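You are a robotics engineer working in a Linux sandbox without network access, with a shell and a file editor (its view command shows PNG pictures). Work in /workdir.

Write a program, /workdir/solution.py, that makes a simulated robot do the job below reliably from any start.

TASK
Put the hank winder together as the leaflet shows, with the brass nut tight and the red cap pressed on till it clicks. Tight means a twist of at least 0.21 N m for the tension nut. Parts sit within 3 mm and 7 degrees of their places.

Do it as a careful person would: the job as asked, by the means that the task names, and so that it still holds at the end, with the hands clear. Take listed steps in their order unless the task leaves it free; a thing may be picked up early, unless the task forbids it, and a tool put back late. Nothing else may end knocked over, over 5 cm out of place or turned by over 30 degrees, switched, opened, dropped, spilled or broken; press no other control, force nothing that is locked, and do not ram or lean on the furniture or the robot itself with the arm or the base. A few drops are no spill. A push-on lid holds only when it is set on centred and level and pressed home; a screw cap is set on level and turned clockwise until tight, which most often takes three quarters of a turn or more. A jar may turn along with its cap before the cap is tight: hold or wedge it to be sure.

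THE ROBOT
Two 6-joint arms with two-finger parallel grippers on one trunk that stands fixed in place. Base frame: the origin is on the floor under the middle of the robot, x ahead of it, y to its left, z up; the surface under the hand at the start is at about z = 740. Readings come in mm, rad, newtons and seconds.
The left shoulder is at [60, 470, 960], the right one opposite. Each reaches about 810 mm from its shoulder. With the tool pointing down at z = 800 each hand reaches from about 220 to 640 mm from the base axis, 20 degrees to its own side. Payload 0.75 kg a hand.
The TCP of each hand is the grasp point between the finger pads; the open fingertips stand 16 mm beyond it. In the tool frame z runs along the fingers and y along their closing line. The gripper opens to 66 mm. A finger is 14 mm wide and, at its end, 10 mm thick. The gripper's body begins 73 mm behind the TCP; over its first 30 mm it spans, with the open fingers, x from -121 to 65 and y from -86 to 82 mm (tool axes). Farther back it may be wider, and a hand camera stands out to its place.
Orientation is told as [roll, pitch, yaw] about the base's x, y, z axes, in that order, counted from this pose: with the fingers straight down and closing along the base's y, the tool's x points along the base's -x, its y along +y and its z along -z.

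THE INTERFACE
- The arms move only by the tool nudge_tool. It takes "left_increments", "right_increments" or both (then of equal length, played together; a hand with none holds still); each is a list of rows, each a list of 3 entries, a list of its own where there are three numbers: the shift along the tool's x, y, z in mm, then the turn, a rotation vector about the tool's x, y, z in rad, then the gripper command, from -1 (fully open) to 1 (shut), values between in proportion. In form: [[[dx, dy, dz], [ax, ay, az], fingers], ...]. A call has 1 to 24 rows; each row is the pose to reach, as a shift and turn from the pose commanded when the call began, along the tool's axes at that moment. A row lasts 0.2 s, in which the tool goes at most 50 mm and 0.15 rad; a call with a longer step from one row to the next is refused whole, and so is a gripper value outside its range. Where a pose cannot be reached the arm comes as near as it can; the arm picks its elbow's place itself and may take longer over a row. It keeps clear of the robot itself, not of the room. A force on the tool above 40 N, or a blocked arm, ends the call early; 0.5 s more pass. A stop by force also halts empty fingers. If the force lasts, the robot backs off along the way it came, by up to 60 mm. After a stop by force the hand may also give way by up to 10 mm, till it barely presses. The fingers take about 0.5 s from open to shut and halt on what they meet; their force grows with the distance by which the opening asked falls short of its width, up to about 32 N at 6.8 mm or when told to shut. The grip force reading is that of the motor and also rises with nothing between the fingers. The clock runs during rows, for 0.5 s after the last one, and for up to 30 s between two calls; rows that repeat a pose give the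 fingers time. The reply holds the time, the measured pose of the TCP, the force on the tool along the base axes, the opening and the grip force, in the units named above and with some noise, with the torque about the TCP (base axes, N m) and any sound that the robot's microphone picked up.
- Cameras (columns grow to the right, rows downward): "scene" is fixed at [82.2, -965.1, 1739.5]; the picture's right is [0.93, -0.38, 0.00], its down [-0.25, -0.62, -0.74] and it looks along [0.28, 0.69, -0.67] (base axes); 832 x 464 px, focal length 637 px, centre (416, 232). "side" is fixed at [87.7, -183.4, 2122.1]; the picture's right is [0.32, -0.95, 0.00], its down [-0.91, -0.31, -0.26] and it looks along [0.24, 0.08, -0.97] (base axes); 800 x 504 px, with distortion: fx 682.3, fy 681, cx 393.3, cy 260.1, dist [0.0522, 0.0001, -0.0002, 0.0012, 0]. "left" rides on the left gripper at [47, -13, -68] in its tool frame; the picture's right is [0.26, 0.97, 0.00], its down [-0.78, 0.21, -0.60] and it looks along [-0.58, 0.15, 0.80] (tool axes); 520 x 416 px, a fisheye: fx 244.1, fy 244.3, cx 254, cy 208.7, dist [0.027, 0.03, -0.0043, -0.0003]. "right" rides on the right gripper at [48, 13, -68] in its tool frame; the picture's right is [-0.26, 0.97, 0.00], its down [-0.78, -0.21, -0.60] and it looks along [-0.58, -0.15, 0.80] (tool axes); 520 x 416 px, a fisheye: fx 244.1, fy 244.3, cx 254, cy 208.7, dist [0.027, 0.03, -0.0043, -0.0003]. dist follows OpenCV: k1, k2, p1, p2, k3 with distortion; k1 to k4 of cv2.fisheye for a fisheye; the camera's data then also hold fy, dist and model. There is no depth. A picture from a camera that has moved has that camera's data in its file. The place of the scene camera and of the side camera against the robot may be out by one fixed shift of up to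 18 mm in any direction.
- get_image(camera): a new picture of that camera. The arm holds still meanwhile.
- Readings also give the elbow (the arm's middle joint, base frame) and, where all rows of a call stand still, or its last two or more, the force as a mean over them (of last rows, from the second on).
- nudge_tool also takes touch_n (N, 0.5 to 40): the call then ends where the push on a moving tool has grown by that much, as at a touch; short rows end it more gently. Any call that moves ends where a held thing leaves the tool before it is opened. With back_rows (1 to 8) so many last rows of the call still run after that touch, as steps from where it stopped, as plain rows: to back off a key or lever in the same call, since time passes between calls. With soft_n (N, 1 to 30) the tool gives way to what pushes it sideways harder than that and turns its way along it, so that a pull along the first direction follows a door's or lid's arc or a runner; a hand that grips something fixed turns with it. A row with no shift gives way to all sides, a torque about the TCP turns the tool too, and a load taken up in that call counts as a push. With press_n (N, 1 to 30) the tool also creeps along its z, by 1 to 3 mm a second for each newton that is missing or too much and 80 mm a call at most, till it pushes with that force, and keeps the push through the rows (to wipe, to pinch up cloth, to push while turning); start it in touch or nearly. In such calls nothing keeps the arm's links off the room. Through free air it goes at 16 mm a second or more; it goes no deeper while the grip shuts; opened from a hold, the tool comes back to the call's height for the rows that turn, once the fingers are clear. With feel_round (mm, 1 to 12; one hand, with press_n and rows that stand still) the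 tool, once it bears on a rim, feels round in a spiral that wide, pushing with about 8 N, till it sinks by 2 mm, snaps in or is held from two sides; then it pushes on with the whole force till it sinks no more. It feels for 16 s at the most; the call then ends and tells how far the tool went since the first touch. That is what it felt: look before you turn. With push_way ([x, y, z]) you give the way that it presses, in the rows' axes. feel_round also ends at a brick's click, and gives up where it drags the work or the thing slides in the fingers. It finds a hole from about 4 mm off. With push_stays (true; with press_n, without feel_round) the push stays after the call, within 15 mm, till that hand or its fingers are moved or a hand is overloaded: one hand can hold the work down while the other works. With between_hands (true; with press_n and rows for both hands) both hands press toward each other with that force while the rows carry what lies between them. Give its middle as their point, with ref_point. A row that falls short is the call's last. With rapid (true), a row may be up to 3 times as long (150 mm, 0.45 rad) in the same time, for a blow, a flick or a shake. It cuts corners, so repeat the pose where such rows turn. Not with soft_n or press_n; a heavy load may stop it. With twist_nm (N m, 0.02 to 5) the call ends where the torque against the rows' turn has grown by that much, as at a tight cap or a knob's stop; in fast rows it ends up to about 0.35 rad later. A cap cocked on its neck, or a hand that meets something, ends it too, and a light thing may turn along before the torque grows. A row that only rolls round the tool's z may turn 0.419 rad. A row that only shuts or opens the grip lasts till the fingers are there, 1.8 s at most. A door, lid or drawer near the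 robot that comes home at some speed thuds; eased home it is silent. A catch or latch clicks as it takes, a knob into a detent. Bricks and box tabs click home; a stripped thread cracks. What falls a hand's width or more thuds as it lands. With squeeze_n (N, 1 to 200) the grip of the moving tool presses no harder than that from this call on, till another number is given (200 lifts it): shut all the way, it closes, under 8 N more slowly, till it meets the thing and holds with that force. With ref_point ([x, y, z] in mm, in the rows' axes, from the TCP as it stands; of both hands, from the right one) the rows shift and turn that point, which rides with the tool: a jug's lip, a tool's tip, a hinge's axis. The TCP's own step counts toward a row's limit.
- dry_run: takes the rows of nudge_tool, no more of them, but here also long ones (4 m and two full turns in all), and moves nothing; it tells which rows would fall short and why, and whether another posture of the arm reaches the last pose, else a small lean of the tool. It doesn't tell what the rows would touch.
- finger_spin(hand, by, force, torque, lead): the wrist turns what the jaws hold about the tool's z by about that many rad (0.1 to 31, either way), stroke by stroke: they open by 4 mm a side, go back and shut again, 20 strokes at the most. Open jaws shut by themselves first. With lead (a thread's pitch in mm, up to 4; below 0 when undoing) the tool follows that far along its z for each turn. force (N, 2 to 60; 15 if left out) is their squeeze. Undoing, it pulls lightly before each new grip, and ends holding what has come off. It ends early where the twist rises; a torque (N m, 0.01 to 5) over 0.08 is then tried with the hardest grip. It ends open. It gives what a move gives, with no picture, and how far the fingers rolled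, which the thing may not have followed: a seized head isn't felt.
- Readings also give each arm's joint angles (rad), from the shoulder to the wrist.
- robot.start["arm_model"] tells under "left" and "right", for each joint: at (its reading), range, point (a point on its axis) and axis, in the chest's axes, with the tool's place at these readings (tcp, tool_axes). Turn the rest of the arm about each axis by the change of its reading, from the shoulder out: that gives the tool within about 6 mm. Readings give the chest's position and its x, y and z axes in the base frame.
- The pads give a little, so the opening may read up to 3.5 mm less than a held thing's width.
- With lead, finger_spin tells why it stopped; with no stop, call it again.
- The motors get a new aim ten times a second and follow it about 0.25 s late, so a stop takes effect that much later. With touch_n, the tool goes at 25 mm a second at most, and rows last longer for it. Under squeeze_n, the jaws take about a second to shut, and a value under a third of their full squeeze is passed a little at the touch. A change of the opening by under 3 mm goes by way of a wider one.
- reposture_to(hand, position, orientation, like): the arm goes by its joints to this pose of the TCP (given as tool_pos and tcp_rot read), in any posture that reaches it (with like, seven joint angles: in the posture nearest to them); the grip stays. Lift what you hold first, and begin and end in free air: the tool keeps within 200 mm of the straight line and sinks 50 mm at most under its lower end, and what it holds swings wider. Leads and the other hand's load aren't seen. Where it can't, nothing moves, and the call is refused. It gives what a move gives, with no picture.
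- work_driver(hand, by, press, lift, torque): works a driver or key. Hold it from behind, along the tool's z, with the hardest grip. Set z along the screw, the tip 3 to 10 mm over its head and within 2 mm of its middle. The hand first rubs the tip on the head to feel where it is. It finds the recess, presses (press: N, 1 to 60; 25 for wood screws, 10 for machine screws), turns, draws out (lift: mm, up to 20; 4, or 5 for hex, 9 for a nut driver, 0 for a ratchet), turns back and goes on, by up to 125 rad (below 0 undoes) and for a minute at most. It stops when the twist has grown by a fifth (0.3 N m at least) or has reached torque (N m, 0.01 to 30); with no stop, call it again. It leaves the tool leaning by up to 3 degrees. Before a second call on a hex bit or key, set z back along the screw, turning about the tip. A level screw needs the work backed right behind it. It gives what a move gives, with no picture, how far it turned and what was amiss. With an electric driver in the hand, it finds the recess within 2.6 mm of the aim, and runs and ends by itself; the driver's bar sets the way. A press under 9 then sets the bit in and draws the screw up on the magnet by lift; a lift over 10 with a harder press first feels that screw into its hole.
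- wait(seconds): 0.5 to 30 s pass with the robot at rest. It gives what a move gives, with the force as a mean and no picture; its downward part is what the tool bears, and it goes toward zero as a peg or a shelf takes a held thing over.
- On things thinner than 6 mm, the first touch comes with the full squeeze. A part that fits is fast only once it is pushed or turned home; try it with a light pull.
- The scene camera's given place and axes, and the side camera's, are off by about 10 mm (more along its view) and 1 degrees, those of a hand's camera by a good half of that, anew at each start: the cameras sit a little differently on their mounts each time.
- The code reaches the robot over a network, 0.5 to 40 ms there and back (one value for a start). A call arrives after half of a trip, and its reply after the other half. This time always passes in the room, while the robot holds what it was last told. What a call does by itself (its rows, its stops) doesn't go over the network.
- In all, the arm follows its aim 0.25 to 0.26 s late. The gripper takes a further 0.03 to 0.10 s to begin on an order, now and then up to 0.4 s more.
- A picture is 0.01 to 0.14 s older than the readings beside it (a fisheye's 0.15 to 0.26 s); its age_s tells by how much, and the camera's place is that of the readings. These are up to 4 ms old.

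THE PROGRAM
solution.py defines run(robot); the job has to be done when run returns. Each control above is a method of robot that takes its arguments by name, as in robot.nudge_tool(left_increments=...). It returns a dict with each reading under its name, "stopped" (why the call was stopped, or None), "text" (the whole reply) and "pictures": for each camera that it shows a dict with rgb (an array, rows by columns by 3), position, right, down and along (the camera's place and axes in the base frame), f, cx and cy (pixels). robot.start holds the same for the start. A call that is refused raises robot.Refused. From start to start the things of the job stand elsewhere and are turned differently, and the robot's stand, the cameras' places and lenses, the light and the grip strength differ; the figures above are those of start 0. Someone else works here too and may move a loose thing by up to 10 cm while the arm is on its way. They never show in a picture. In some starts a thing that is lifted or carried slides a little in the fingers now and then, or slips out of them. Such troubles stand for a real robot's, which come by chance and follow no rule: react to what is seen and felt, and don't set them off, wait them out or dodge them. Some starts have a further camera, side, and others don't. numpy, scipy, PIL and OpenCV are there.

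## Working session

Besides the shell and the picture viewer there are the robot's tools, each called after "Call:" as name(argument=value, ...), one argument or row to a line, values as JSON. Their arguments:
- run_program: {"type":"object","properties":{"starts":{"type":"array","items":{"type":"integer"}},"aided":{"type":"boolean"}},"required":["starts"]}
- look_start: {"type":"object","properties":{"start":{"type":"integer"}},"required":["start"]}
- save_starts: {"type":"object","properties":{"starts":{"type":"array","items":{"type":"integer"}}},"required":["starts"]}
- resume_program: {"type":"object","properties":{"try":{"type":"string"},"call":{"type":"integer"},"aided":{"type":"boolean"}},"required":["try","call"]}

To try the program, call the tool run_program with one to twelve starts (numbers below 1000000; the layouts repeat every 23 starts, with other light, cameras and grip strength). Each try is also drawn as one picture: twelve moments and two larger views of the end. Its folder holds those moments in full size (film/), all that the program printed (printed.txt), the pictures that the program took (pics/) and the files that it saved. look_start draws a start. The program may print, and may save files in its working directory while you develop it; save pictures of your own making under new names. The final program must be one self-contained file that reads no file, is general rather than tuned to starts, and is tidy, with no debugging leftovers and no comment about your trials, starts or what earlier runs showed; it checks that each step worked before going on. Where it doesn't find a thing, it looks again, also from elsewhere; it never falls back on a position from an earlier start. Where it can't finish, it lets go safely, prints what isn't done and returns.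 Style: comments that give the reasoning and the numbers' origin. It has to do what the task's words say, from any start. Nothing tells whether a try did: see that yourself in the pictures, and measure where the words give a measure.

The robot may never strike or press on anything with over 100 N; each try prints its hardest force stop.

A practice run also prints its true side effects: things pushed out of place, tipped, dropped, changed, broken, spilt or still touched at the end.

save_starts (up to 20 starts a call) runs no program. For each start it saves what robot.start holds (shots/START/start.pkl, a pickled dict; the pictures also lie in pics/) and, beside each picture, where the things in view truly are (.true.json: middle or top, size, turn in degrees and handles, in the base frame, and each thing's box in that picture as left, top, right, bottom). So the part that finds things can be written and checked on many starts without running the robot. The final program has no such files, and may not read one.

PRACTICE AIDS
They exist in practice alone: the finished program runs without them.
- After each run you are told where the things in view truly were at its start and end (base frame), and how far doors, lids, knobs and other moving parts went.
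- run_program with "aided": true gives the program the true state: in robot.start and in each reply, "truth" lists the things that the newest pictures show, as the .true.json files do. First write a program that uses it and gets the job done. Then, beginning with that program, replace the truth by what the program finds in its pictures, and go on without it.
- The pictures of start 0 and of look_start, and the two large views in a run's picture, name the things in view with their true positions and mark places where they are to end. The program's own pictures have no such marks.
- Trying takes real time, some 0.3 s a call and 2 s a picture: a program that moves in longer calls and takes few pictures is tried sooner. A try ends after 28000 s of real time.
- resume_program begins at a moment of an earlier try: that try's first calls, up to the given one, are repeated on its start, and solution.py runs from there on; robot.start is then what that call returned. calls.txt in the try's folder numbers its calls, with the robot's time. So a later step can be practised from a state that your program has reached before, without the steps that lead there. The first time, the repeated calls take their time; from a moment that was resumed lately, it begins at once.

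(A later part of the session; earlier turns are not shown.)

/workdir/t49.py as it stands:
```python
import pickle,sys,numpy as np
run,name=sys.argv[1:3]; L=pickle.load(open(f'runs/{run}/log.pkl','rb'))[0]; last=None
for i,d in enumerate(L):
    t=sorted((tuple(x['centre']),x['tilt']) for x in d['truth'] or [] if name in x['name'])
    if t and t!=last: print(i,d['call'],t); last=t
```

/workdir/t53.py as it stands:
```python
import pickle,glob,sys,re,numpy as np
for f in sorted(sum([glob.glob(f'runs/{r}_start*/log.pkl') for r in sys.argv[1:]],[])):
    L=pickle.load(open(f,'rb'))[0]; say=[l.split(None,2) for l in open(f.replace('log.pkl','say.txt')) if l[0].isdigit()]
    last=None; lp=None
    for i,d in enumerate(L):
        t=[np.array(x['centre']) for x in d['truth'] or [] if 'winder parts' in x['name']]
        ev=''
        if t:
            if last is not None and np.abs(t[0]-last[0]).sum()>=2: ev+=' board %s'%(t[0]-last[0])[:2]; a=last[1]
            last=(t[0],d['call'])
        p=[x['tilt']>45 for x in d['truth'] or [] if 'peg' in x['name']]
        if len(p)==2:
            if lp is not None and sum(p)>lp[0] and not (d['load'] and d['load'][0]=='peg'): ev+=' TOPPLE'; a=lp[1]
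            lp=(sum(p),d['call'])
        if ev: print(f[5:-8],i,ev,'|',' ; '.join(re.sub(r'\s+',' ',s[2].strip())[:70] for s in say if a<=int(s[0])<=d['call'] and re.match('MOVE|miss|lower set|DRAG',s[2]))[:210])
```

Call:
run_program(
  starts=[136,159,143,129,137,140,124,144,134,125,135,132],
  aided=true,
)

```text
start 136: the program ran to its end; ended at 1325 s after 783 calls; force stops 0; side effects: none; picture: runs/027_start136/film.png
truly, at the start (base frame, mm): cork drag washer middle [399.0, -28.0, 755.0], turned -90.0 degrees; feed spool middle [359.0, 280.0, 766.0], turned -62.0 degrees; tension cone middle [433.0, 271.0, 755.0], turned 172.0 degrees; line guide middle [560.0, -30.0, 782.0], turned -90.0 degrees; arm bush middle [396.0, 68.0, 763.0], turned -173.0 degrees; winding arm middle [637.0, 51.0, 748.0], turned -96.0 degrees; hank peg middle [381.0, -73.0, 782.0], turned -175.0 degrees; hank peg middle [379.0, -117.0, 773.0], turned 92.0 degrees; tension nut middle [321.0, 169.0, 753.0], turned -91.0 degrees; spindle cap middle [307.0, -158.0, 749.0], turned 32.0 degrees; winder parts board middle [470.0, 95.0, 752.0], turned -90.0 degrees; winder base middle [460.0, -265.0, 787.0], turned -90.0 degrees
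truly, at the end (base frame, mm): cork drag washer middle [460.0, -150.0, 760.0], turned -108.0 degrees; feed spool middle [460.0, -150.0, 786.0], turned -84.0 degrees; tension cone middle [460.0, -150.0, 814.0], turned 94.0 degrees; line guide middle [460.0, -213.0, 787.0], turned -90.0 degrees; arm bush middle [460.0, -330.0, 768.0], turned -171.0 degrees; winding arm middle [460.0, -330.0, 790.0], turned 90.0 degrees; hank peg middle [459.0, -395.0, 816.0], turned 140.0 degrees; hank peg middle [460.0, -266.0, 816.0], turned 75.0 degrees; tension nut middle [460.0, -150.0, 831.0], turned 134.0 degrees; spindle cap middle [460.0, -330.0, 808.0], turned 5.0 degrees; yellow beaded hook middle [377.0, -558.0, 756.0], turned -82.0 degrees; blue beaded hook middle [462.0, -576.0, 756.0], turned -96.0 degrees; yellow rig braid middle [390.0, -663.0, 750.0]; winder base middle [460.0, -265.0, 787.0], turned -90.0 degrees; blue rig braid middle [470.0, -678.0, 750.0]; rig parts board middle [470.0, -675.0, 747.0], turned -90.0 degrees
The winder is put together.
pics 86 cpu 55 mem 295 fitted 10

start 159: the program ran to its end; ended at 1385 s after 780 calls; force stops 0; side effects: none; picture: runs/027_start159/film.png
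truly, at the start (base frame, mm): cork drag washer middle [399.0, -28.0, 755.0], turned -90.0 degrees; feed spool middle [359.0, 280.0, 766.0], turned -62.0 degrees; tension cone middle [433.0, 272.0, 755.0], turned 172.0 degrees; line guide middle [560.0, -30.0, 782.0], turned -90.0 degrees; arm bush middle [396.0, 68.0, 763.0], turned -173.0 degrees; winding arm middle [637.0, 51.0, 748.0], turned -96.0 degrees; hank peg middle [381.0, -73.0, 782.0], turned -174.0 degrees; hank peg middle [379.0, -117.0, 773.0], turned 92.0 degrees; tension nut middle [321.0, 170.0, 753.0], turned -91.0 degrees; spindle cap middle [307.0, -158.0, 749.0], turned 32.0 degrees; winder base middle [460.0, -265.0, 787.0], turned -90.0 degrees; winder parts board middle [470.0, 95.0, 752.0], turned -90.0 degrees
truly, at the end (base frame, mm): cork drag washer middle [459.0, -150.0, 760.0], turned -112.0 degrees; feed spool middle [459.0, -150.0, 786.0], turned -74.0 degrees; tension cone middle [459.0, -150.0, 814.0], turned -159.0 degrees; line guide middle [459.0, -213.0, 787.0], turned -91.0 degrees; arm bush middle [459.0, -330.0, 768.0], turned -168.0 degrees; winding arm middle [460.0, -329.0, 790.0], turned 91.0 degrees; hank peg middle [461.0, -394.0, 816.0], turned 148.0 degrees; hank peg middle [460.0, -264.0, 816.0], turned 69.0 degrees; tension nut middle [459.0, -150.0, 831.0], turned -132.0 degrees; spindle cap middle [460.0, -330.0, 808.0], turned 1.0 degrees; yellow beaded hook middle [377.0, -558.0, 756.0], turned -82.0 degrees; blue beaded hook middle [463.0, -575.0, 756.0], turned -96.0 degrees; yellow rig braid middle [391.0, -663.0, 750.0]; winder base middle [460.0, -265.0, 787.0], turned -90.0 degrees; blue rig braid middle [471.0, -678.0, 750.0]; rig parts board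 middle [470.0, -675.0, 747.0], turned -90.0 degrees
The winder is put together.
pics 89 cpu 55 mem 301 fitted 10

start 143: the program ran to its end; ended at 1309 s after 787 calls; force stops 0; side effects: none; picture: runs/027_start143/film.png
truly, at the start (base frame, mm): cork drag washer middle [307.0, 87.0, 746.0], turned 119.0 degrees; feed spool middle [530.0, -12.0, 769.0], turned 110.0 degrees; tension cone middle [411.0, 199.0, 748.0], turned 39.0 degrees; line guide middle [560.0, -130.0, 782.0], turned -90.0 degrees; arm bush middle [299.0, -119.0, 753.0], turned -84.0 degrees; winding arm middle [460.0, 35.0, 765.0], turned -90.0 degrees; hank peg middle [352.0, -72.0, 782.0], turned 6.0 degrees; hank peg middle [620.0, 86.0, 773.0], turned 80.0 degrees; tension nut middle [480.0, -97.0, 758.0], turned -139.0 degrees; spindle cap middle [405.0, -196.0, 751.0], turned -179.0 degrees; winder base middle [460.0, -365.0, 787.0], turned -90.0 degrees; winder parts board middle [470.0, -5.0, 752.0], turned -90.0 degrees
truly, at the end (base frame, mm): cork drag washer middle [459.0, -250.0, 760.0], turned 59.0 degrees; feed spool middle [459.0, -250.0, 786.0], turned 28.0 degrees; tension cone middle [459.0, -250.0, 814.0], turned 102.0 degrees; line guide middle [460.0, -313.0, 787.0], turned -90.0 degrees; arm bush middle [459.0, -430.0, 768.0], turned 143.0 degrees; winding arm middle [460.0, -430.0, 790.0], turned 90.0 degrees; hank peg middle [460.0, -495.0, 816.0], turned -46.0 degrees; hank peg middle [459.0, -364.0, 816.0], turned 15.0 degrees; tension nut middle [459.0, -250.0, 831.0], turned -174.0 degrees; spindle cap middle [460.0, -430.0, 808.0], turned 92.0 degrees; yellow beaded hook middle [377.0, -658.0, 756.0], turned -82.0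 degrees; winder base middle [459.0, -365.0, 787.0], turned -90.0 degrees; blue beaded hook middle [462.0, -676.0, 756.0], turned -96.0 degrees; yellow rig braid middle [390.0, -763.0, 750.0]; red beaded hook middle [559.0, -662.0, 756.0], turned -76.0 degrees
The winder is put together.
pics 92 cpu 50 mem 257 fitted 10

start 129: the program ran to its end; ended at 1519 s after 840 calls; force stops 1, the hardest at 40 N; side effects: none; picture: runs/027_start129/film.png
truly, at the start (base frame, mm): cork drag washer middle [470.0, 165.0, 755.0], turned -33.0 degrees; feed spool middle [338.0, 352.0, 769.0], turned -98.0 degrees; tension cone middle [607.0, 146.0, 757.0], turned -96.0 degrees; line guide middle [560.0, 70.0, 782.0], turned -90.0 degrees; arm bush middle [303.0, 241.0, 754.0], turned -131.0 degrees; winding arm middle [551.0, 313.0, 764.0], turned -20.0 degrees; hank peg middle [373.0, 234.0, 782.0], turned -60.0 degrees; hank peg middle [625.0, 214.0, 773.0], turned 25.0 degrees; tension nut middle [322.0, 3.0, 749.0], turned -32.0 degrees; spindle cap middle [291.0, 143.0, 749.0], turned -103.0 degrees; winder parts board middle [470.0, 195.0, 752.0], turned -90.0 degrees; winder base middle [460.0, -165.0, 787.0], turned -90.0 degrees
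truly, at the end (base frame, mm): cork drag washer middle [460.0, -50.0, 760.0], turned -83.0 degrees; feed spool middle [459.0, -50.0, 786.0], turned 123.0 degrees; tension cone middle [459.0, -50.0, 814.0], turned 117.0 degrees; line guide middle [460.0, -113.0, 787.0], turned -90.0 degrees; arm bush middle [460.0, -230.0, 768.0], turned 160.0 degrees; winding arm middle [190.0, -68.0, 54.0], turned 77.0 degrees; hank peg middle [373.0, 234.0, 782.0], turned -61.0 degrees; hank peg middle [625.0, 214.0, 773.0], turned 25.0 degrees; tension nut middle [460.0, -50.0, 831.0], turned -63.0 degrees; spindle cap middle [291.0, 143.0, 749.0], turned -103.0 degrees; yellow beaded hook middle [377.0, -458.0, 756.0], turned -82.0 degrees; yellow rig braid middle [390.0, -563.0, 750.0]; blue beaded hook middle [462.0, -476.0, 756.0], turned -96.0 degrees; yellow lead weight middle [396.0, -647.0, 757.0], turned -104.0 degrees; blue rig braid middle [470.0, -578.0, 750.0]; rig parts board middle [470.0, -575.0, 747.0], turned -90.0 degrees
Not done: the winding arm could not be found. Not on the winder: winding arm, red cap, peg, peg.
pics 135 cpu 71 mem 802 fitted 6

start 137: the program ran to its end; ended at 1384 s after 816 calls; force stops 0; side effects: none; picture: runs/027_start137/film.png
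truly, at the start (base frame, mm): cork drag washer middle [320.0, -76.0, 752.0], turned 1.0 degrees; feed spool middle [601.0, 228.0, 766.0], turned -165.0 degrees; tension cone middle [390.0, 191.0, 757.0], turned -20.0 degrees; line guide middle [560.0, -80.0, 782.0], turned -90.0 degrees; arm bush middle [307.0, 185.0, 753.0], turned 80.0 degrees; winding arm middle [460.0, 85.0, 765.0], turned -90.0 degrees; hank peg middle [644.0, 108.0, 749.0], turned -80.0 degrees; hank peg middle [638.0, -29.0, 773.0], turned -46.0 degrees; tension nut middle [433.0, -33.0, 758.0], turned 33.0 degrees; spindle cap middle [618.0, -161.0, 749.0], turned 31.0 degrees; winder base middle [460.0, -315.0, 787.0], turned -90.0 degrees; winder parts board middle [470.0, 45.0, 752.0], turned -90.0 degrees
truly, at the end (base frame, mm): cork drag washer middle [459.0, -200.0, 760.0], turned 31.0 degrees; feed spool middle [460.0, -200.0, 786.0], turned -1.0 degrees; tension cone middle [459.0, -200.0, 814.0], turned 73.0 degrees; line guide middle [459.0, -263.0, 787.0], turned 90.0 degrees; arm bush middle [459.0, -380.0, 768.0], turned -83.0 degrees; winding arm middle [460.0, -380.0, 790.0], turned -90.0 degrees; hank peg middle [459.0, -315.0, 816.0], turned -75.0 degrees; hank peg middle [460.0, -445.0, 816.0], turned -164.0 degrees; tension nut middle [459.0, -200.0, 831.0], turned -10.0 degrees; spindle cap middle [460.0, -380.0, 808.0], turned -5.0 degrees; yellow beaded hook middle [377.0, -608.0, 756.0], turned -82.0 degrees; blue beaded hook middle [462.0, -626.0, 756.0], turned -96.0 degrees; winder base middle [460.0, -315.0, 787.0], turned -90.0 degrees; yellow rig braid middle [390.0, -713.0, 750.0]; red beaded hook middle [559.0, -612.0, 756.0], turned -76.0 degrees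; blue rig braid middle [470.0, -728.0, 750.0]
The winder is put together.
pics 92 cpu 49 mem 255 fitted 10

start 140: the program ran to its end; ended at 1560 s after 915 calls; force stops 0; side effects: none; picture: runs/027_start140/film.png
truly, at the start (base frame, mm): cork drag washer middle [344.0, -1.0, 754.0], turned -108.0 degrees; feed spool middle [572.0, 161.0, 769.0], turned 95.0 degrees; tension cone middle [611.0, -104.0, 748.0], turned 69.0 degrees; line guide middle [576.0, -24.0, 782.0], turned -92.0 degrees; arm bush middle [358.0, 130.0, 763.0], turned -2.0 degrees; winding arm middle [480.0, 143.0, 765.0], turned -92.0 degrees; hank peg middle [531.0, 49.0, 782.0], turned -140.0 degrees; hank peg middle [390.0, 286.0, 773.0], turned 73.0 degrees; tension nut middle [418.0, 55.0, 758.0], turned -78.0 degrees; spindle cap middle [497.0, -48.0, 758.0], turned -54.0 degrees; winder parts board middle [489.0, 103.0, 752.0], turned -92.0 degrees; winder base middle [460.0, -265.0, 787.0], turned -90.0 degrees
truly, at the end (base frame, mm): cork drag washer middle [459.0, -150.0, 760.0], turned -127.0 degrees; feed spool middle [459.0, -150.0, 786.0], turned -148.0 degrees; tension cone middle [459.0, -150.0, 814.0], turned -10.0 degrees; line guide middle [459.0, -213.0, 787.0], turned -89.0 degrees; arm bush middle [459.0, -330.0, 768.0], turned -62.0 degrees; winding arm middle [459.0, -330.0, 790.0], turned 90.0 degrees; hank peg middle [460.0, -265.0, 816.0], turned 165.0 degrees; hank peg middle [459.0, -395.0, 816.0], turned 45.0 degrees; tension nut middle [459.0, -150.0, 831.0], turned -105.0 degrees; spindle cap middle [460.0, -330.0, 808.0], turned -82.0 degrees; yellow beaded hook middle [377.0, -558.0, 756.0], turned -82.0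 degrees; blue beaded hook middle [462.0, -576.0, 756.0], turned -96.0 degrees; yellow rig braid middle [390.0, -663.0, 750.0]; winder base middle [459.0, -265.0, 787.0], turned -90.0 degrees; blue rig braid middle [470.0, -678.0, 750.0]; rig parts board middle [470.0, -675.0, 747.0], turned -90.0 degrees
The winder is put together.
pics 92 cpu 49 mem 304 fitted 10

start 124: the program ran to its end; ended at 1496 s after 939 calls; force stops 0; side effects: none; picture: runs/027_start124/film.png
truly, at the start (base frame, mm): cork drag washer middle [314.0, 118.0, 751.0], turned 62.0 degrees; feed spool middle [422.0, 364.0, 769.0], turned 101.0 degrees; tension cone middle [694.0, 241.0, 748.0], turned 111.0 degrees; line guide middle [560.0, 70.0, 782.0], turned -90.0 degrees; arm bush middle [517.0, 125.0, 763.0], turned -161.0 degrees; winding arm middle [431.0, 186.0, 762.0], turned 95.0 degrees; hank peg middle [506.0, 380.0, 773.0], turned -113.0 degrees; hank peg middle [592.0, 112.0, 782.0], turned 6.0 degrees; tension nut middle [305.0, 203.0, 755.0], turned 97.0 degrees; spindle cap middle [586.0, 386.0, 751.0], turned 176.0 degrees; winder parts board middle [470.0, 195.0, 752.0], turned -90.0 degrees; winder base middle [460.0, -165.0, 787.0], turned -90.0 degrees
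truly, at the end (base frame, mm): cork drag washer middle [460.0, -50.0, 760.0], turned 11.0 degrees; feed spool middle [460.0, -50.0, 786.0], turned 25.0 degrees; tension cone middle [460.0, -50.0, 814.0], turned -61.0 degrees; line guide middle [460.0, -113.0, 787.0], turned -90.0 degrees; arm bush middle [460.0, -229.0, 768.0], turned 146.0 degrees; winding arm middle [460.0, -230.0, 790.0], turned -89.0 degrees; hank peg middle [458.0, -165.0, 816.0], turned -159.0 degrees; hank peg middle [461.0, -294.0, 816.0], turned -1.0 degrees; tension nut middle [460.0, -50.0, 831.0], turned -114.0 degrees; spindle cap middle [460.0, -230.0, 808.0], turned 33.0 degrees; yellow beaded hook middle [377.0, -458.0, 756.0], turned -82.0 degrees; yellow rig braid middle [390.0, -563.0, 750.0]; blue beaded hook middle [462.0, -476.0, 756.0], turned -96.0 degrees; yellow lead weight middle [396.0, -647.0, 757.0], turned -104.0 degrees; blue rig braid middle [470.0, -578.0, 750.0]; rig parts board middle [470.0, -575.0, 747.0], turned -90.0 degrees
The winder is put together.
pics 93 cpu 51 mem 330 fitted 10

start 144: the program ran to its end; ended at 1410 s after 850 calls; force stops 0; side effects: none; picture: runs/027_start144/film.png
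truly, at the start (base frame, mm): cork drag washer middle [547.0, -62.0, 755.0], turned -98.0 degrees; feed spool middle [686.0, 106.0, 765.0], turned -2.0 degrees; tension cone middle [361.0, 275.0, 748.0], turned -154.0 degrees; line guide middle [610.0, -30.0, 782.0], turned -90.0 degrees; arm bush middle [546.0, 45.0, 763.0], turned -45.0 degrees; winding arm middle [523.0, 125.0, 757.0], turned -169.0 degrees; hank peg middle [579.0, 198.0, 782.0], turned 67.0 degrees; hank peg middle [471.0, 202.0, 782.0], turned 86.0 degrees; tension nut middle [459.0, 55.0, 758.0], turned 154.0 degrees; spindle cap middle [390.0, -90.0, 751.0], turned -3.0 degrees; winder parts board middle [520.0, 95.0, 752.0], turned -90.0 degrees; winder base middle [510.0, -265.0, 787.0], turned -90.0 degrees
truly, at the end (base frame, mm): cork drag washer middle [511.0, -149.0, 760.0], turned -108.0 degrees; feed spool middle [510.0, -149.0, 786.0], turned -109.0 degrees; tension cone middle [511.0, -149.0, 814.0], turned 118.0 degrees; line guide middle [510.0, -212.0, 787.0], turned 90.0 degrees; arm bush middle [510.0, -329.0, 768.0], turned -85.0 degrees; winding arm middle [510.0, -329.0, 790.0], turned 90.0 degrees; hank peg middle [510.0, -264.0, 816.0], turned 15.0 degrees; hank peg middle [510.0, -394.0, 816.0], turned 46.0 degrees; tension nut middle [511.0, -149.0, 831.0], turned 114.0 degrees; spindle cap middle [510.0, -329.0, 808.0], turned -26.0 degrees; yellow beaded hook middle [427.0, -558.0, 756.0], turned -82.0 degrees; blue beaded hook middle [512.0, -576.0, 756.0], turned -96.0 degrees; yellow rig braid middle [440.0, -663.0, 750.0]; winder base middle [510.0, -264.0, 787.0], turned -90.0 degrees; blue rig braid middle [520.0, -678.0, 750.0]; yellow lead weight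 middle [446.0, -747.0, 757.0], turned -104.0 degrees
The winder is put together.
pics 96 cpu 49 mem 293 fitted 10

start 134: the program ran to its end; ended at 1345 s after 841 calls; force stops 0; side effects: none; picture: runs/027_start134/film.png
truly, at the start (base frame, mm): cork drag washer middle [520.0, -17.0, 752.0], turned -112.0 degrees; feed spool middle [640.0, 296.0, 760.0], turned 12.0 degrees; tension cone middle [373.0, 89.0, 757.0], turned -53.0 degrees; line guide middle [495.0, 37.0, 782.0], turned -88.0 degrees; arm bush middle [289.0, 3.0, 763.0], turned 130.0 degrees; winding arm middle [387.0, 236.0, 765.0], turned 90.0 degrees; hank peg middle [276.0, 337.0, 773.0], turned -162.0 degrees; hank peg middle [594.0, 202.0, 773.0], turned -15.0 degrees; tension nut middle [608.0, 78.0, 749.0], turned 84.0 degrees; spindle cap middle [336.0, -68.0, 749.0], turned -178.0 degrees; winder parts board middle [400.0, 159.0, 752.0], turned -88.0 degrees; winder base middle [410.0, -215.0, 787.0], turned -90.0 degrees
truly, at the end (base frame, mm): cork drag washer middle [410.0, -100.0, 760.0], turned -37.0 degrees; feed spool middle [410.0, -100.0, 786.0], turned 97.0 degrees; tension cone middle [410.0, -100.0, 814.0], turned -165.0 degrees; line guide middle [410.0, -163.0, 787.0], turned -90.0 degrees; arm bush middle [410.0, -280.0, 768.0], turned 98.0 degrees; winding arm middle [410.0, -280.0, 790.0], turned 90.0 degrees; hank peg middle [411.0, -345.0, 816.0], turned -32.0 degrees; hank peg middle [409.0, -215.0, 816.0], turned -75.0 degrees; tension nut middle [410.0, -100.0, 831.0], turned -40.0 degrees; spindle cap middle [410.0, -280.0, 808.0], turned 155.0 degrees; yellow beaded hook middle [327.0, -508.0, 756.0], turned -82.0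 degrees; blue beaded hook middle [412.0, -526.0, 756.0], turned -96.0 degrees; yellow rig braid middle [340.0, -613.0, 750.0]; blue rig braid middle [420.0, -628.0, 750.0]; rig parts board middle [420.0, -625.0, 747.0], turned -90.0 degrees; red beaded hook middle [509.0, -512.0, 756.0], turned -76.0 degrees
The winder is put together.
pics 89 cpu 48 mem 298 fitted 10

start 125: the program ran to its end; ended at 1206 s after 741 calls; force stops 0; side effects: none; picture: runs/027_start125/film.png
truly, at the start (base frame, mm): cork drag washer middle [368.0, 143.0, 755.0], turned -90.0 degrees; feed spool middle [554.0, 113.0, 768.0], turned 104.0 degrees; tension cone middle [504.0, 20.0, 757.0], turned -20.0 degrees; line guide middle [492.0, -92.0, 782.0], turned -91.0 degrees; arm bush middle [388.0, 65.0, 763.0], turned 154.0 degrees; winding arm middle [555.0, -139.0, 754.0], turned -83.0 degrees; hank peg middle [453.0, 42.0, 782.0], turned -35.0 degrees; hank peg middle [306.0, -32.0, 782.0], turned -142.0 degrees; tension nut middle [361.0, 7.0, 758.0], turned 141.0 degrees; spindle cap middle [565.0, 238.0, 749.0], turned -117.0 degrees; winder base middle [410.0, -315.0, 787.0], turned -90.0 degrees; winder parts board middle [405.0, 35.0, 752.0], turned -91.0 degrees; winder leaflet middle [730.0, -43.0, 873.0], turned -81.0 degrees
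truly, at the end (base frame, mm): cork drag washer middle [409.0, -200.0, 760.0], turned 173.0 degrees; feed spool middle [410.0, -200.0, 786.0], turned -1.0 degrees; tension cone middle [409.0, -200.0, 814.0], turned -118.0 degrees; line guide middle [410.0, -263.0, 787.0], turned -90.0 degrees; arm bush middle [410.0, -380.0, 768.0], turned -113.0 degrees; winding arm middle [410.0, -380.0, 790.0], turned -90.0 degrees; hank peg middle [409.0, -445.0, 816.0], turned -105.0 degrees; hank peg middle [410.0, -315.0, 816.0], turned -165.0 degrees; tension nut middle [410.0, -200.0, 831.0], turned 70.0 degrees; spindle cap middle [410.0, -380.0, 808.0], turned 163.0 degrees; yellow beaded hook middle [327.0, -608.0, 756.0], turned -82.0 degrees; blue beaded hook middle [412.0, -626.0, 756.0], turned -96.0 degrees; winder base middle [410.0, -315.0, 787.0], turned -90.0 degrees; yellow rig braid middle [340.0, -713.0, 750.0]; red beaded hook middle [509.0, -612.0, 756.0], turned -76.0 degrees; blue rig braid middle [420.0, -728.0, 750.0]
The winder is put together.
pics 81 cpu 47 mem 291 fitted 10

start 135: the program ran to its end; ended at 1600 s after 1023 calls; force stops 0; side effects: none; picture: runs/027_start135/film.png
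truly, at the start (base frame, mm): cork drag washer middle [306.0, 146.0, 746.0], turned -57.0 degrees; feed spool middle [410.0, 281.0, 766.0], turned 170.0 degrees; tension cone middle [544.0, 21.0, 757.0], turned -136.0 degrees; line guide middle [560.0, -30.0, 782.0], turned -90.0 degrees; arm bush middle [426.0, 187.0, 763.0], turned -94.0 degrees; winding arm middle [624.0, 255.0, 756.0], turned -170.0 degrees; hank peg middle [462.0, 80.0, 782.0], turned 81.0 degrees; hank peg middle [639.0, 185.0, 773.0], turned -71.0 degrees; tension nut middle [311.0, 246.0, 749.0], turned 40.0 degrees; spindle cap middle [608.0, 47.0, 758.0], turned 30.0 degrees; winder parts board middle [470.0, 95.0, 752.0], turned -90.0 degrees; winder base middle [460.0, -265.0, 787.0], turned -90.0 degrees; winder leaflet middle [759.0, -97.0, 873.0], turned -89.0 degrees
truly, at the end (base frame, mm): cork drag washer middle [459.0, -150.0, 760.0], turned 176.0 degrees; feed spool middle [460.0, -150.0, 786.0], turned 130.0 degrees; tension cone middle [460.0, -150.0, 814.0], turned 135.0 degrees; line guide middle [460.0, -213.0, 787.0], turned -89.0 degrees; arm bush middle [460.0, -330.0, 768.0], turned -155.0 degrees; winding arm middle [460.0, -330.0, 790.0], turned 90.0 degrees; hank peg middle [460.0, -395.0, 816.0], turned 75.0 degrees; hank peg middle [460.0, -265.0, 816.0], turned 162.0 degrees; tension nut middle [460.0, -150.0, 831.0], turned -71.0 degrees; spindle cap middle [460.0, -330.0, 808.0], turned -81.0 degrees; yellow beaded hook middle [377.0, -558.0, 756.0], turned -82.0 degrees; blue beaded hook middle [463.0, -575.0, 756.0], turned -96.0 degrees; yellow rig braid middle [391.0, -663.0, 750.0]; winder base middle [460.0, -265.0, 787.0], turned -90.0 degrees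; blue rig braid middle [471.0, -678.0, 750.0]; rig parts board middle [470.0, -675.0, 747.0], turned -90.0 degrees
The winder is put together.
pics 101 cpu 58 mem 303 fitted 10

start 132: the program ran to its end; ended at 1389 s after 870 calls; force stops 0; side effects: none; picture: runs/027_start132/film.png
truly, at the start (base frame, mm): cork drag washer middle [517.0, -48.0, 746.0], turned -131.0 degrees; feed spool middle [530.0, 329.0, 766.0], turned -116.0 degrees; tension cone middle [474.0, 59.0, 757.0], turned 95.0 degrees; line guide middle [510.0, 20.0, 782.0], turned -90.0 degrees; arm bush middle [636.0, 252.0, 754.0], turned 146.0 degrees; winding arm middle [426.0, 275.0, 761.0], turned -98.0 degrees; hank peg middle [363.0, 266.0, 782.0], turned 4.0 degrees; hank peg middle [274.0, 159.0, 773.0], turned 55.0 degrees; tension nut middle [313.0, 306.0, 758.0], turned -163.0 degrees; spindle cap middle [379.0, 66.0, 758.0], turned -93.0 degrees; winder parts board middle [420.0, 145.0, 752.0], turned -90.0 degrees; winder base middle [410.0, -215.0, 787.0], turned -90.0 degrees
truly, at the end (base frame, mm): cork drag washer middle [410.0, -100.0, 760.0], turned -149.0 degrees; feed spool middle [410.0, -100.0, 786.0], turned -25.0 degrees; tension cone middle [409.0, -100.0, 814.0], turned 151.0 degrees; line guide middle [410.0, -163.0, 787.0], turned -89.0 degrees; arm bush middle [410.0, -279.0, 768.0], turned 79.0 degrees; winding arm middle [410.0, -279.0, 790.0], turned -90.0 degrees; hank peg middle [409.0, -214.0, 816.0], turned 16.0 degrees; hank peg middle [410.0, -344.0, 816.0], turned 3.0 degrees; tension nut middle [410.0, -100.0, 831.0], turned 128.0 degrees; spindle cap middle [410.0, -280.0, 808.0], turned -86.0 degrees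; yellow beaded hook middle [327.0, -508.0, 756.0], turned -82.0 degrees; blue beaded hook middle [412.0, -526.0, 756.0], turned -96.0 degrees; yellow rig braid middle [340.0, -613.0, 750.0]; blue rig braid middle [420.0, -628.0, 750.0]; rig parts board middle [420.0, -625.0, 747.0], turned -90.0 degrees; red beaded hook middle [509.0, -512.0, 756.0], turned -76.0 degrees
The winder is put together.
pics 89 cpu 49 mem 298 fitted 10
```

```bash
cd /workdir; grep -E 'PRINT|DRAG|UNSEEN|NOT SEEN|DOUBT|NONE|FINGERTIPS|heard: (pop|thud)|force' runs/027_*/say.txt | grep -v 'put together' | grep -v 'PRINT pics' | cut -c9-170; python t53.py 027; sed -n '/MOVE.*winding arm/,$p' runs/027_start129/say.txt | head -14 | cut -c1-170; python t49.py 027_start129 "winding arm"
```

```text
_start124/say.txt:290 509 PRINT The nut: it is not between the fingers.
_start129/say.txt:336 578 ! r  9 : the force on the tool passed its limit at 40 N 
_start129/say.txt:583 963 ! r heard: thud  11 : the held thing left the tool
_start129/say.txt:583 963 PRINT The winding arm: it is not between the fingers.
_start129/say.txt:698 1210 search 96 ['winding arm NONE']
_start129/say.txt:711 1239 on winder 99 winding arm NONE
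_start129/say.txt:825 1476 search 132 ['winding arm NONE']
_start129/say.txt:838 1506 on winder 135 winding arm NONE
_start129/say.txt:838 1506 PRINT Not done: the winding arm could not be found. Not on the winder: winding arm, red cap, peg, peg.
_start134/say.txt:319 550 PRINT The nut: it is not between the fingers.
_start135/say.txt:246 437 PRINT The cone: the fingers are held up.
_start136/say.txt:560 986 DRAG True
_start143/say.txt:493 837 PRINT The winding arm: the fingers closed to 30.8 mm, not to its 28 mm.
_start143/say.txt:569 974 PRINT The red cap: no way to take hold of it at [439. -70. 746.].
_start159/say.txt:301 582 PRINT The nut: not where it was: nut.
_start159/say.txt:560 1028 DRAG True
_start159/say.txt:584 1084 DRAG True
027_start124 51  board [-1.  1.] | MOVE 50 line guide [558. 65.1 775. ] tilt 0 l lean -25 z 30 cost 2.6 r ; miss [-0.8 0.2 -0.7]
027_start132 47  board [ 1. -1.] | MOVE 46 line guide [510.6 23.1 774.9] tilt 0 l lean -30 z 30 cost 2.8  ; miss [ 1. -1.7 1. ]
027_start135 55  board [ 1. -2.] | MOVE 54 line guide [563.4 -33.2 775.1] tilt 0 r lean 40 z 30 cost 3.4  ; miss [-0.7 -1.5 -2.1]
027_start135 84  TOPPLE | lower set_down 2.5 from [ 0.3 1. 12.2] to [-0.1 -0.1 1.4] F 6
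027_start137 44  board [ 0. -4.] | MOVE 43 line guide [560.5 -86.9 773.8] tilt 4 r lean 20 z 30 cost 1.9  ; miss [-1.4 -1. -2.8]
027_start137 71  board [-2.  0.] | lower set_down 2.5 from [ 0.1 -0.3 13.5] to [-0.3 -0. 3.7] F 9
027_start159 51  board [0. 2.] | MOVE 50 line guide [561.1 -29.9 775. ] tilt 0 r lean -35 z 30 cost 3.1 ; miss [0.8 1.1 1. ]
547 904 MOVE 61 winding arm [548.2 314.  764.6] tilt 5 l lean -10 z 7 cost 2.1 relay tilt 0
553 913  miss [ 0.2 -0.9 -0.2]
555 916 took w 27.7
559 925  inhand 62 [0.7 0.2 4.9] tilt -0.1 
564 931   lower set_down 2.5 from [ 0.8 -0.3  9.8] to [-0.7  0.4 -1.5] F 6
575 950 MOVE 64 winding arm [340.8 -58.2 748.4] tilt 0 r lean -0 z 7 cost 0.1 final
580 957  miss [-0.6 -0.6  0.4]
582 960 took w 27.9
583 963 ! r heard: thud  11 : the held thing left the tool
583 963 PRINT The winding arm: it is not between the fingers.
588 974 plates [ 467.   194.9    0.   459.4 -164.     0. ]
698 1210 search 96 ['winding arm NONE']
711 1239 on winder 99 winding arm NONE
825 1476 search 132 ['winding arm NONE']
0 4 [((551.0, 313.0, 764.0), 5)]
62 559 [((342.0, -59.0, 767.0), 0)]
63 569 [((342.0, -59.0, 748.0), 0)]
65 588 [((190.0, -68.0, 54.0), 0)]
```

```bash
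cd /workdir && ls && wc -l src/* && cat src/f_plan.py
```

```text
__pycache__
bak
build.py
calv.py
cmp.py
colstat.py
crop.py
dbg.py
dev.py
e.sh
ed.py
exp1.py
exp2.py
exp3.py
exp4.py
exp5.py
exp6.py
exp_common.py
fr.py
ident1.py
ident2.py
ident3.py
ih.py
kin.py
lay.py
lib.py
mc.py
mem.log
mem.sh
mont.py
off.py
pics
reg.py
reg2.py
reg3.py
resume.py
runs
s.sh
shots
solution.py
src
st.py
st2.py
start0
t.py
t10.py
t11.py
t12.py
t13.py
t14.py
t15.py
t16.py
t17.py
t18.py
t19.py
t2.py
t20.py
t21.py
t22.py
t23.py
t24.py
t25.py
t26.py
t27.py
t28.py
t3.py
t30.py
t31.py
t32.py
t33.py
t34.py
t35.py
t36.py
t37.py
t38.py
t4.py
t40.py
t41.py
t42.py
t43.py
t44.py
t45.py
t46.py
t47.py
t48.py
t49.py
t5.py
t50.py
t51.py
t52.py
t53.py
t6.py
t7.py
t8.py
t9.py
tab.py
tr.sh
v
vis.py
   180 src/a_geometry.py
   325 src/b_camera.py
   325 src/c_parts.py
   229 src/d_hand.py
   292 src/e_room.py
   254 src/f_plan.py
   192 src/g_worker.py
   536 src/h_task.py
  2333 total
# ------------------------------------------------------------------------------------------------ planning a move

# Where to take hold: x and z on the part, its width there, azimuth of the closing line, cost. The lower the hold,
# the more of the pads is on the part; but the fingertips, 4.5 mm lower still, are to stay 2 mm clear of the board,
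# or they jerk it as they shut. The winding arm is taken by an end only to bring it nearer.
HOLDS = {
    WASHER: [(0, 6.5, 42, 0, 0), (0, 8.5, 42, 0, 0.4), (0, 10.5, 42, 0, 1.2)],
    SPOOL: [(0, 20, 56, 0, 0), (0, 28, 56, 0, 0.2), (0, 35, 56, 0, 0.8)],
    CONE: [(0, 6.8, 36, 0, 0), (0, 8, 36, 0, 0.6), (0, 9.2, 36, 0, 2)],
    NUT: [(0, 11, 32, 0, 0), (0, 13, 32, 0, 0.2), (0, 16, 32, 0, 1)],
    GUIDE: [(0, z, width, azimuth, cost) for z, cost in ((30, 0), (38, 0.2), (46, 0.8))
            for width, azimuth in ((12, 0), (18, 90))],
    BUSH: [(0, 13, 26, 0, 0), (0, 18, 26, 0, 0.2), (0, 23, 26, 0, 0.8)],
    ARM: [(0, 7, 28, 0, 0), (0, 11, 28, 0, 0.4)] + [(x, z, 28, 0, abs(x) / 50 + cost) for x in (-65, -35, 35, 65)
                                                    for z, cost in ((9, 0), (12, 1.5))],
    CAP: [(0, 7.5, 22, 0, 0), (0, 10, 22, 0, 0.3), (0, 13, 22, 0, 1)],
    PEG: [(0, 23, 16, 0, 0), (0, 30, 16, 0, 0.6), (0, 40, 16, 0, 1), (0, 50, 16, 0, 1.3)],
}


def way_out(T):
    """The direction nearest to upward that keeps the fingers in their planes."""
    closing = T[..., :3, 1]
    return unit(Z - closing * closing[..., 2:])


class Grasp:
    """A way to hold a part. lean: between the tool's axis and the part's, about the closing line."""

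    def __init__(self, shape, hold, lean):
        x, z, self.width, azimuth, cost = hold
        self.tool = at((x, 0, z)) @ about(Z, azimuth * DEG) @ about(Y, lean) @ POINTING_DOWN @ at(-BITE)
        self.lean, self.fits = lean, x == 0 and abs(lean) < 56 * DEG
        self.opening = min(OPEN, (2 * shape.radius if shape.round else self.width) + 14)  # 7 mm clear on either side
        self.cost = cost + 1.8 * min(abs(lean), np.pi - abs(lean)) ** 2


class Space:
    """Tells how good tool poses are, among all things but the part to be moved."""

    def __init__(self, room, part):
        others = room.heights(without=part)
        self.tight, self.wide = others.widened(2), others.widened(8)
        self.body = room.heights().widened(4)
        pegs = [apply(peg.pose, PEG.solid) for peg in room.loose(besides=part) if peg.shape is PEG]
        self.pegs = Heights().plus(*pegs).widened(8)  # a standing one topples at the lightest touch
        # As a last resort a fingertip may come down on the table or the board; the soft arm gives way.
        self.last_resort = Heights(self.tight.z - 4 * (self.tight.z <= BOARD_TOP))

    def costs(self, hand, tools, opening, rise=60, picking=False, near=False):
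        """Infinite where the gripper would touch, or where the pose or the one rise above it is out of reach.

        near: a pose that takes little moving is preferred.
        """
        costs = np.full(len(tools), np.inf)
        index = np.nonzero(axis_of(tools)[:, 2] < -np.cos(63 * DEG))[0]
        for up in (0, rise):
            index = index[room_to_limits(hand.joints_for(at(up * Z) @ tools[index])) > 0]
        fingers, ground = gripper_fingers(opening), self.last_resort if picking else self.tight
        for back in (0, 25) if picking else (0,):
            index = index[ground.gap(at(back * way_out(tools[index])) @ tools[index], fingers) > 1]
        index = index[(self.body if picking else self.wide).gap(tools[index], BODY) > 2]
        q, raised = (hand.joints_for(at(up * Z) @ tools[index]) for up in (0, rise))
        under_tips = self.tight.gap(tools[index], fingers[fingers[:, 2] > 0])
        costs[index] = (0.8 * (self.wide.gap(tools[index], fingers[::3]) < 0) + (under_tips < 1) * (4.5 - under_tips)
                        + 0.5 * (self.wide.gap(tools[index], BODY[::5]) < 15)
                        + 1.5 * (self.pegs.gap(tools[index], fingers[::2]) < 0)
                        + 1.5 * abs(tools[index, 2, 1]) + 0.4 * (1 + axis_of(tools[index])[:, 2])
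                        + 7 * np.maximum(STRETCHED - np.minimum(q, raised)[:, 2], 0)
                        + 2 * np.maximum(0.55 - q[:, 4], 0)  # a nearly straight wrist is singular too
                        + 0.15 * q[:, 3] ** 2 + 0.03 * q[:, 5] ** 2 + 0.8 * near * np.minimum(norm(q - hand.q), 0.8))
        return costs


class Seat:
    """Where a part is to be let go, as poses that will all do, and how far above that it meets its spindle or hole."""

    def __init__(self, poses, depth=0.0):
        self.poses, self.pose, self.depth, self.final = poses, poses[0], depth, depth > 0


class Move:
    """A part picked with a hand at a tool pose and taken to a seat."""

    def __init__(self, cost=np.inf, hand=None, grasp=None, tool=None, seat=None):
        self.cost, self.hand, self.grasp, self.tool, self.seat = cost, hand, grasp, tool, seat


class Planner:
    """Chooses how to get a part to its seat: at once, or by way of a free spot."""

    RELAY = 2.0  # the cost of setting a part down on the way

    def __init__(self, room, hands, part, seat):
        self.room, self.hands, self.part, self.shape, self.seat = room, hands, part, part.shape, seat
        self.space = Space(room, part)
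        leans = np.arange(-180, 180, 5) * DEG
        self.grasps = [[Grasp(self.shape, hold, lean) for lean in leans] for hold in HOLDS[self.shape]]
        self.upright = [[grasp for grasp in row[::2] if grasp.fits] for row in self.grasps[:2]]
        self.known = {}

    def fitting_cost(self, hand, grasp):
        """Of putting the part in its seat with this grasp."""
        if grasp.fits and (hand, grasp) not in self.known:
            costs = self.space.costs(hand, self.seat.poses @ grasp.tool, grasp.opening, self.seat.depth + 25)
            reach = norm((place_of(self.seat.pose) - SHOULDER[hand.side])[:2])
            # A stretched arm is the less exact, and a leaning camera sees little of the base and of the part's tilt:
            # beyond about 25 degrees a relay is the better way.
            self.known[hand, grasp] = costs.min() + max(reach - 620, 0) / 40 + min(10 * grasp.lean ** 2, 5)
        return self.known.get((hand, grasp), np.inf)

    def picks(self, T, grasps, near=None, aside=0):
        """For each hand and grasp, the best way to pick the part up from pose T.

        aside: along the closing line, so that one finger comes down that much closer to the part.
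        """
        shape = self.shape
        if shape.round:  # so that one of the spins has the closing line level
            T = frame(Z + 1e-3 * X, axis_of(T), place_of(T))
        poses = np.concatenate([side @ spins(shape) for side in ([T, flipped(shape, T)] if shape.reversible else [T])])
        variants = [(poses, 0)]
        if shape is ARM:  # it rolls into line with the pads as they close, which lets the tool lean across it
            variants += [(poses @ at(shape.middle) @ about(X, skew * DEG) @ at(-shape.middle), 0.07 * abs(skew))
                         for skew in (5, -5, 10, -10, 14, -14)]
        elif abs(T[2, 2]) < 0.7:  # a thin part on its side leaves little room under its axis
            variants.append((at(2.5 * Z) @ poses, 0.6))
        extra = np.repeat([cost for _, cost in variants], len(poses))
        poses = np.concatenate([poses for poses, _ in variants])
        moves = []
        for hand in self.hands:
            for row in grasps:
                tools = poses @ np.array([grasp.tool for grasp in row])[:, None] @ at(aside * Y)
                costs = self.space.costs(hand, tools.reshape(-1, 4, 4), row[0].opening, picking=True, near=hand is near)
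                costs = costs.reshape(len(row), -1) + extra + 0.7 * (near not in (None, hand))
                for failed in self.part.failed:  # what has not worked gives way to something else
                    costs += (norm(place_of(tools - failed)) < 12) & (norm(norm((tools - failed)[..., :3, :3])) < 0.45)
                moves += [Move(cost.min() + grasp.cost, hand, grasp, tool[cost.argmin()])
                          for grasp, cost, tool in zip(row, costs, tools) if cost.min() < np.inf]
        return sorted(moves, key=lambda move: move.cost)

    def direct(self, picks):
        best = Move()
        for move in picks:
            cost = move.cost + self.fitting_cost(move.hand, move.grasp) if move.cost < best.cost else np.inf
            if cost < best.cost:
                best = Move(cost, move.hand, move.grasp, move.tool, self.seat)
        return best

    def free_spots(self, away_from, lying):
        """Flat, roomy spots on or beside the board, as well within both arms' reach as may be; each with a cost.

        A part on its side may roll, and so may a peg once it topples. If it drops off the board's edge it gathers
        speed enough to leave the table, so it is kept well away from both edges.
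        """
        board, base = place_of(self.room.board), place_of(self.room.base)
        reach = min(self.shape.radius, 30) + 8
        spots = grid(board[0] + np.arange(-165, 100, 8), np.arange(base[1], board[1] + 130, 8), [0])
        heights = self.space.tight
        spots[:, 2] = heights.under(spots)
        flat = heights.widened(reach).under(spots) - heights.widened(0.6 * reach, cv2.erode).under(spots) < 1
        spots = spots[flat & (spots[:, 2] < BOARD_TOP + 1) & (spots[:, 0] > self.room.near_edge + 55)]
        for place in away_from:
            spots = spots[norm(spots[:, :2] - place[:2]) > 120]
        on_board = (BOARD.half - abs(apply(inv(self.room.board), spots)[:, :2])).min(1)
        leeway = np.minimum(np.where(on_board > 0, on_board, np.inf), spots[:, 0] - self.room.near_edge - 50)
        leeway -= self.shape.height / 2
        risks = (lying or self.shape is PEG) * np.maximum(20 - leeway, 0) / 20 + np.where(lying & (leeway < 5), 4, 0)
        right, left = (norm((spots - SHOULDER[side])[:, :2]) for side in ("right", "left"))
        costs = risks + np.maximum(right - 560, 0) / 40 + np.maximum(left - 560, 0) / 80
        for margin in (12, 25, 45):
            costs += np.minimum((heights.widened(reach + margin).under(spots) - spots[:, 2]) / 30, 0.5)
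        chosen = []
        for k in np.argsort(costs):
            if len(chosen) < (8 if self.shape is ARM else 4) and all(norm(spots[k] - spots[j]) > 40 for j in chosen):
                chosen.append(k)
        return zip(spots[chosen], risks[chosen])

    def set_down(self, spot, tilt, grasp):
        """The part's poses, all round, resting on spot with its axis tilted about the closing line."""
        T = about(grasp.tool[:3, 1], tilt) @ at(-self.shape.middle)
        return at(spot - Z * apply(T, self.shape.solid)[:, 2].min()) @ about(Z, np.arange(0, 360, 15) * DEG) @ T

    def onward_cost(self, T):
        """Of the move that follows once the part rests at T, if there is room for it.

        A further relay counts about 6, and 9 if the part could not even be stood upright from there.
        """
        heading = [] if self.shape.round else np.r_[T[:2, 0] ** 2, T[0, 0] * T[1, 0]]  # the same after half a turn
        key = tuple(np.r_[place_of(T), axis_of(T), heading].round(2))
            self.known[key] = np.inf
            if self.space.wide.gap(T[None], self.shape.solid[::7]) > -1:
                picks = self.picks(T, self.upright[:1 if self.shape is ARM else 2])
                further = np.inf if self.shape is ARM else min([9] + [5.5 + 0.3 * move.cost for move in picks])
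                self.known[key] = min(self.direct(picks).cost, further)

    def relay(self, picks, best, away_from):
        """Set the part down upright, or so nearly that it falls upright; failing that, on its side."""
        # A peg stands on its thin pin only if set down straight; the squat parts right themselves from 25 degrees.
        slack = () if self.shape in (PEG, GUIDE, ARM) else (8, -8, 16, -16, 24, -24)
        upright = [(tilt, 0.06 * abs(tilt)) for tilt in (0, *slack)]
        lying = [(tilt, 3 + 0.03 * (abs(tilt) - 90)) for tilt in (90, -90, 105, -105)]
        places = [(spot, risk, upright) for spot, risk in self.free_spots(away_from, False)]
        if self.shape is not ARM:
            places += [(spot, risk, lying) for spot, risk in self.free_spots(away_from, True)]
        for spot, risk, tilts in places:
            for move in picks:
                for tilt, penalty in tilts:
                    cost = move.cost + self.RELAY + risk + penalty
                    tool = move.grasp.tool
                    if cost < best.cost and axis_of(about(tool[:3, 1], tilt * DEG) @ tool)[2] < -0.49:
                        poses = self.set_down(spot, tilt * DEG, move.grasp)
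                        rests = self.set_down(spot, round(tilt / 90) * 90 * DEG, move.grasp)
                        costs = cost + self.space.costs(move.hand, poses @ tool, move.grasp.opening)
                        costs += [self.onward_cost(T) if c < best.cost else np.inf for T, c in zip(rests, costs)]
                        if costs.min() < best.cost:
                            seat = Seat(poses[costs < costs.min() + 0.6])
                            best = Move(costs.min(), move.hand, move.grasp, move.tool, seat)
        return best

    def pull(self):
        """The best way to drag the winding arm, about along its length, to where it can be picked up; or None."""
        best, solid = Move(), apply(self.part.pose, ARM.solid)
        core = apply(self.part.pose, ARM.middle + 0.7 * (ARM.solid[::7] - ARM.middle) / (0.7, 1, 1))  # it may brush by
        azimuth, lean, roll = grid(np.arange(0, 360, 15), (0, 15, 25, 35, 45), (0, 180)).T * DEG
        # The lower edge of the 14 mm wide fingertips is set on the leading end, and the other end trails.
        tips = at(np.outer(7 * np.sin(lean), Z)) @ about(Z, azimuth) @ about(Y, lean) @ about(Z, roll) @ POINTING_DOWN
        for sign, turn in grid((1, -1), (0, 3, -3, 6, -6, 12, -12)):
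            head, tail = apply(self.part.pose, ARM.middle + np.outer((60 * sign, -80 * sign), X))
            tools = at(np.r_[head[:2], solid[norm((solid - head)[:, :2]) < 10, 2].max()]) @ tips @ at(-TIPS)
            costs = np.array([self.space.costs(hand, tools, 0) for hand in self.hands])
            for length in range(0, 201, 20):
                shift = at(tail) @ about(Z, turn * DEG) @ at(length * unit((head - tail) * (1, 1, 0)) - tail)
                if self.space.tight.gap(shift[None], core)[0] < 0 or not self.room.on_table(apply(shift, core)).all():
                    break
                costs = np.maximum(costs, [self.space.costs(hand, shift @ tools, 0) for hand in self.hands])
                if length > 0 and costs.min() < best.cost:
                    T, (hand, k) = shift @ self.part.pose, np.unravel_index(costs.argmin(), costs.shape)
                    cost = costs.min() + min([np.inf] + [move.cost for move in self.picks(T, self.grasps)])
                    if cost < best.cost:
                        best = Move(cost, self.hands[hand], None, tools[k], Seat(T[None]))
        return best if best.hand else None

    def plan(self, near=None, away_from=()):
        """The first move of the best way to the seat, or else to a spot away_from some places; or None."""
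        for aside in (0, 4, -4):
            picks = self.picks(self.part.pose, self.grasps, near, aside)
            best = Move() if away_from else self.direct(picks)
            if picks and best.cost > self.RELAY + picks[0].cost:
                best = self.relay(picks, best, away_from)
            if best.hand:
                return best
        return None
```

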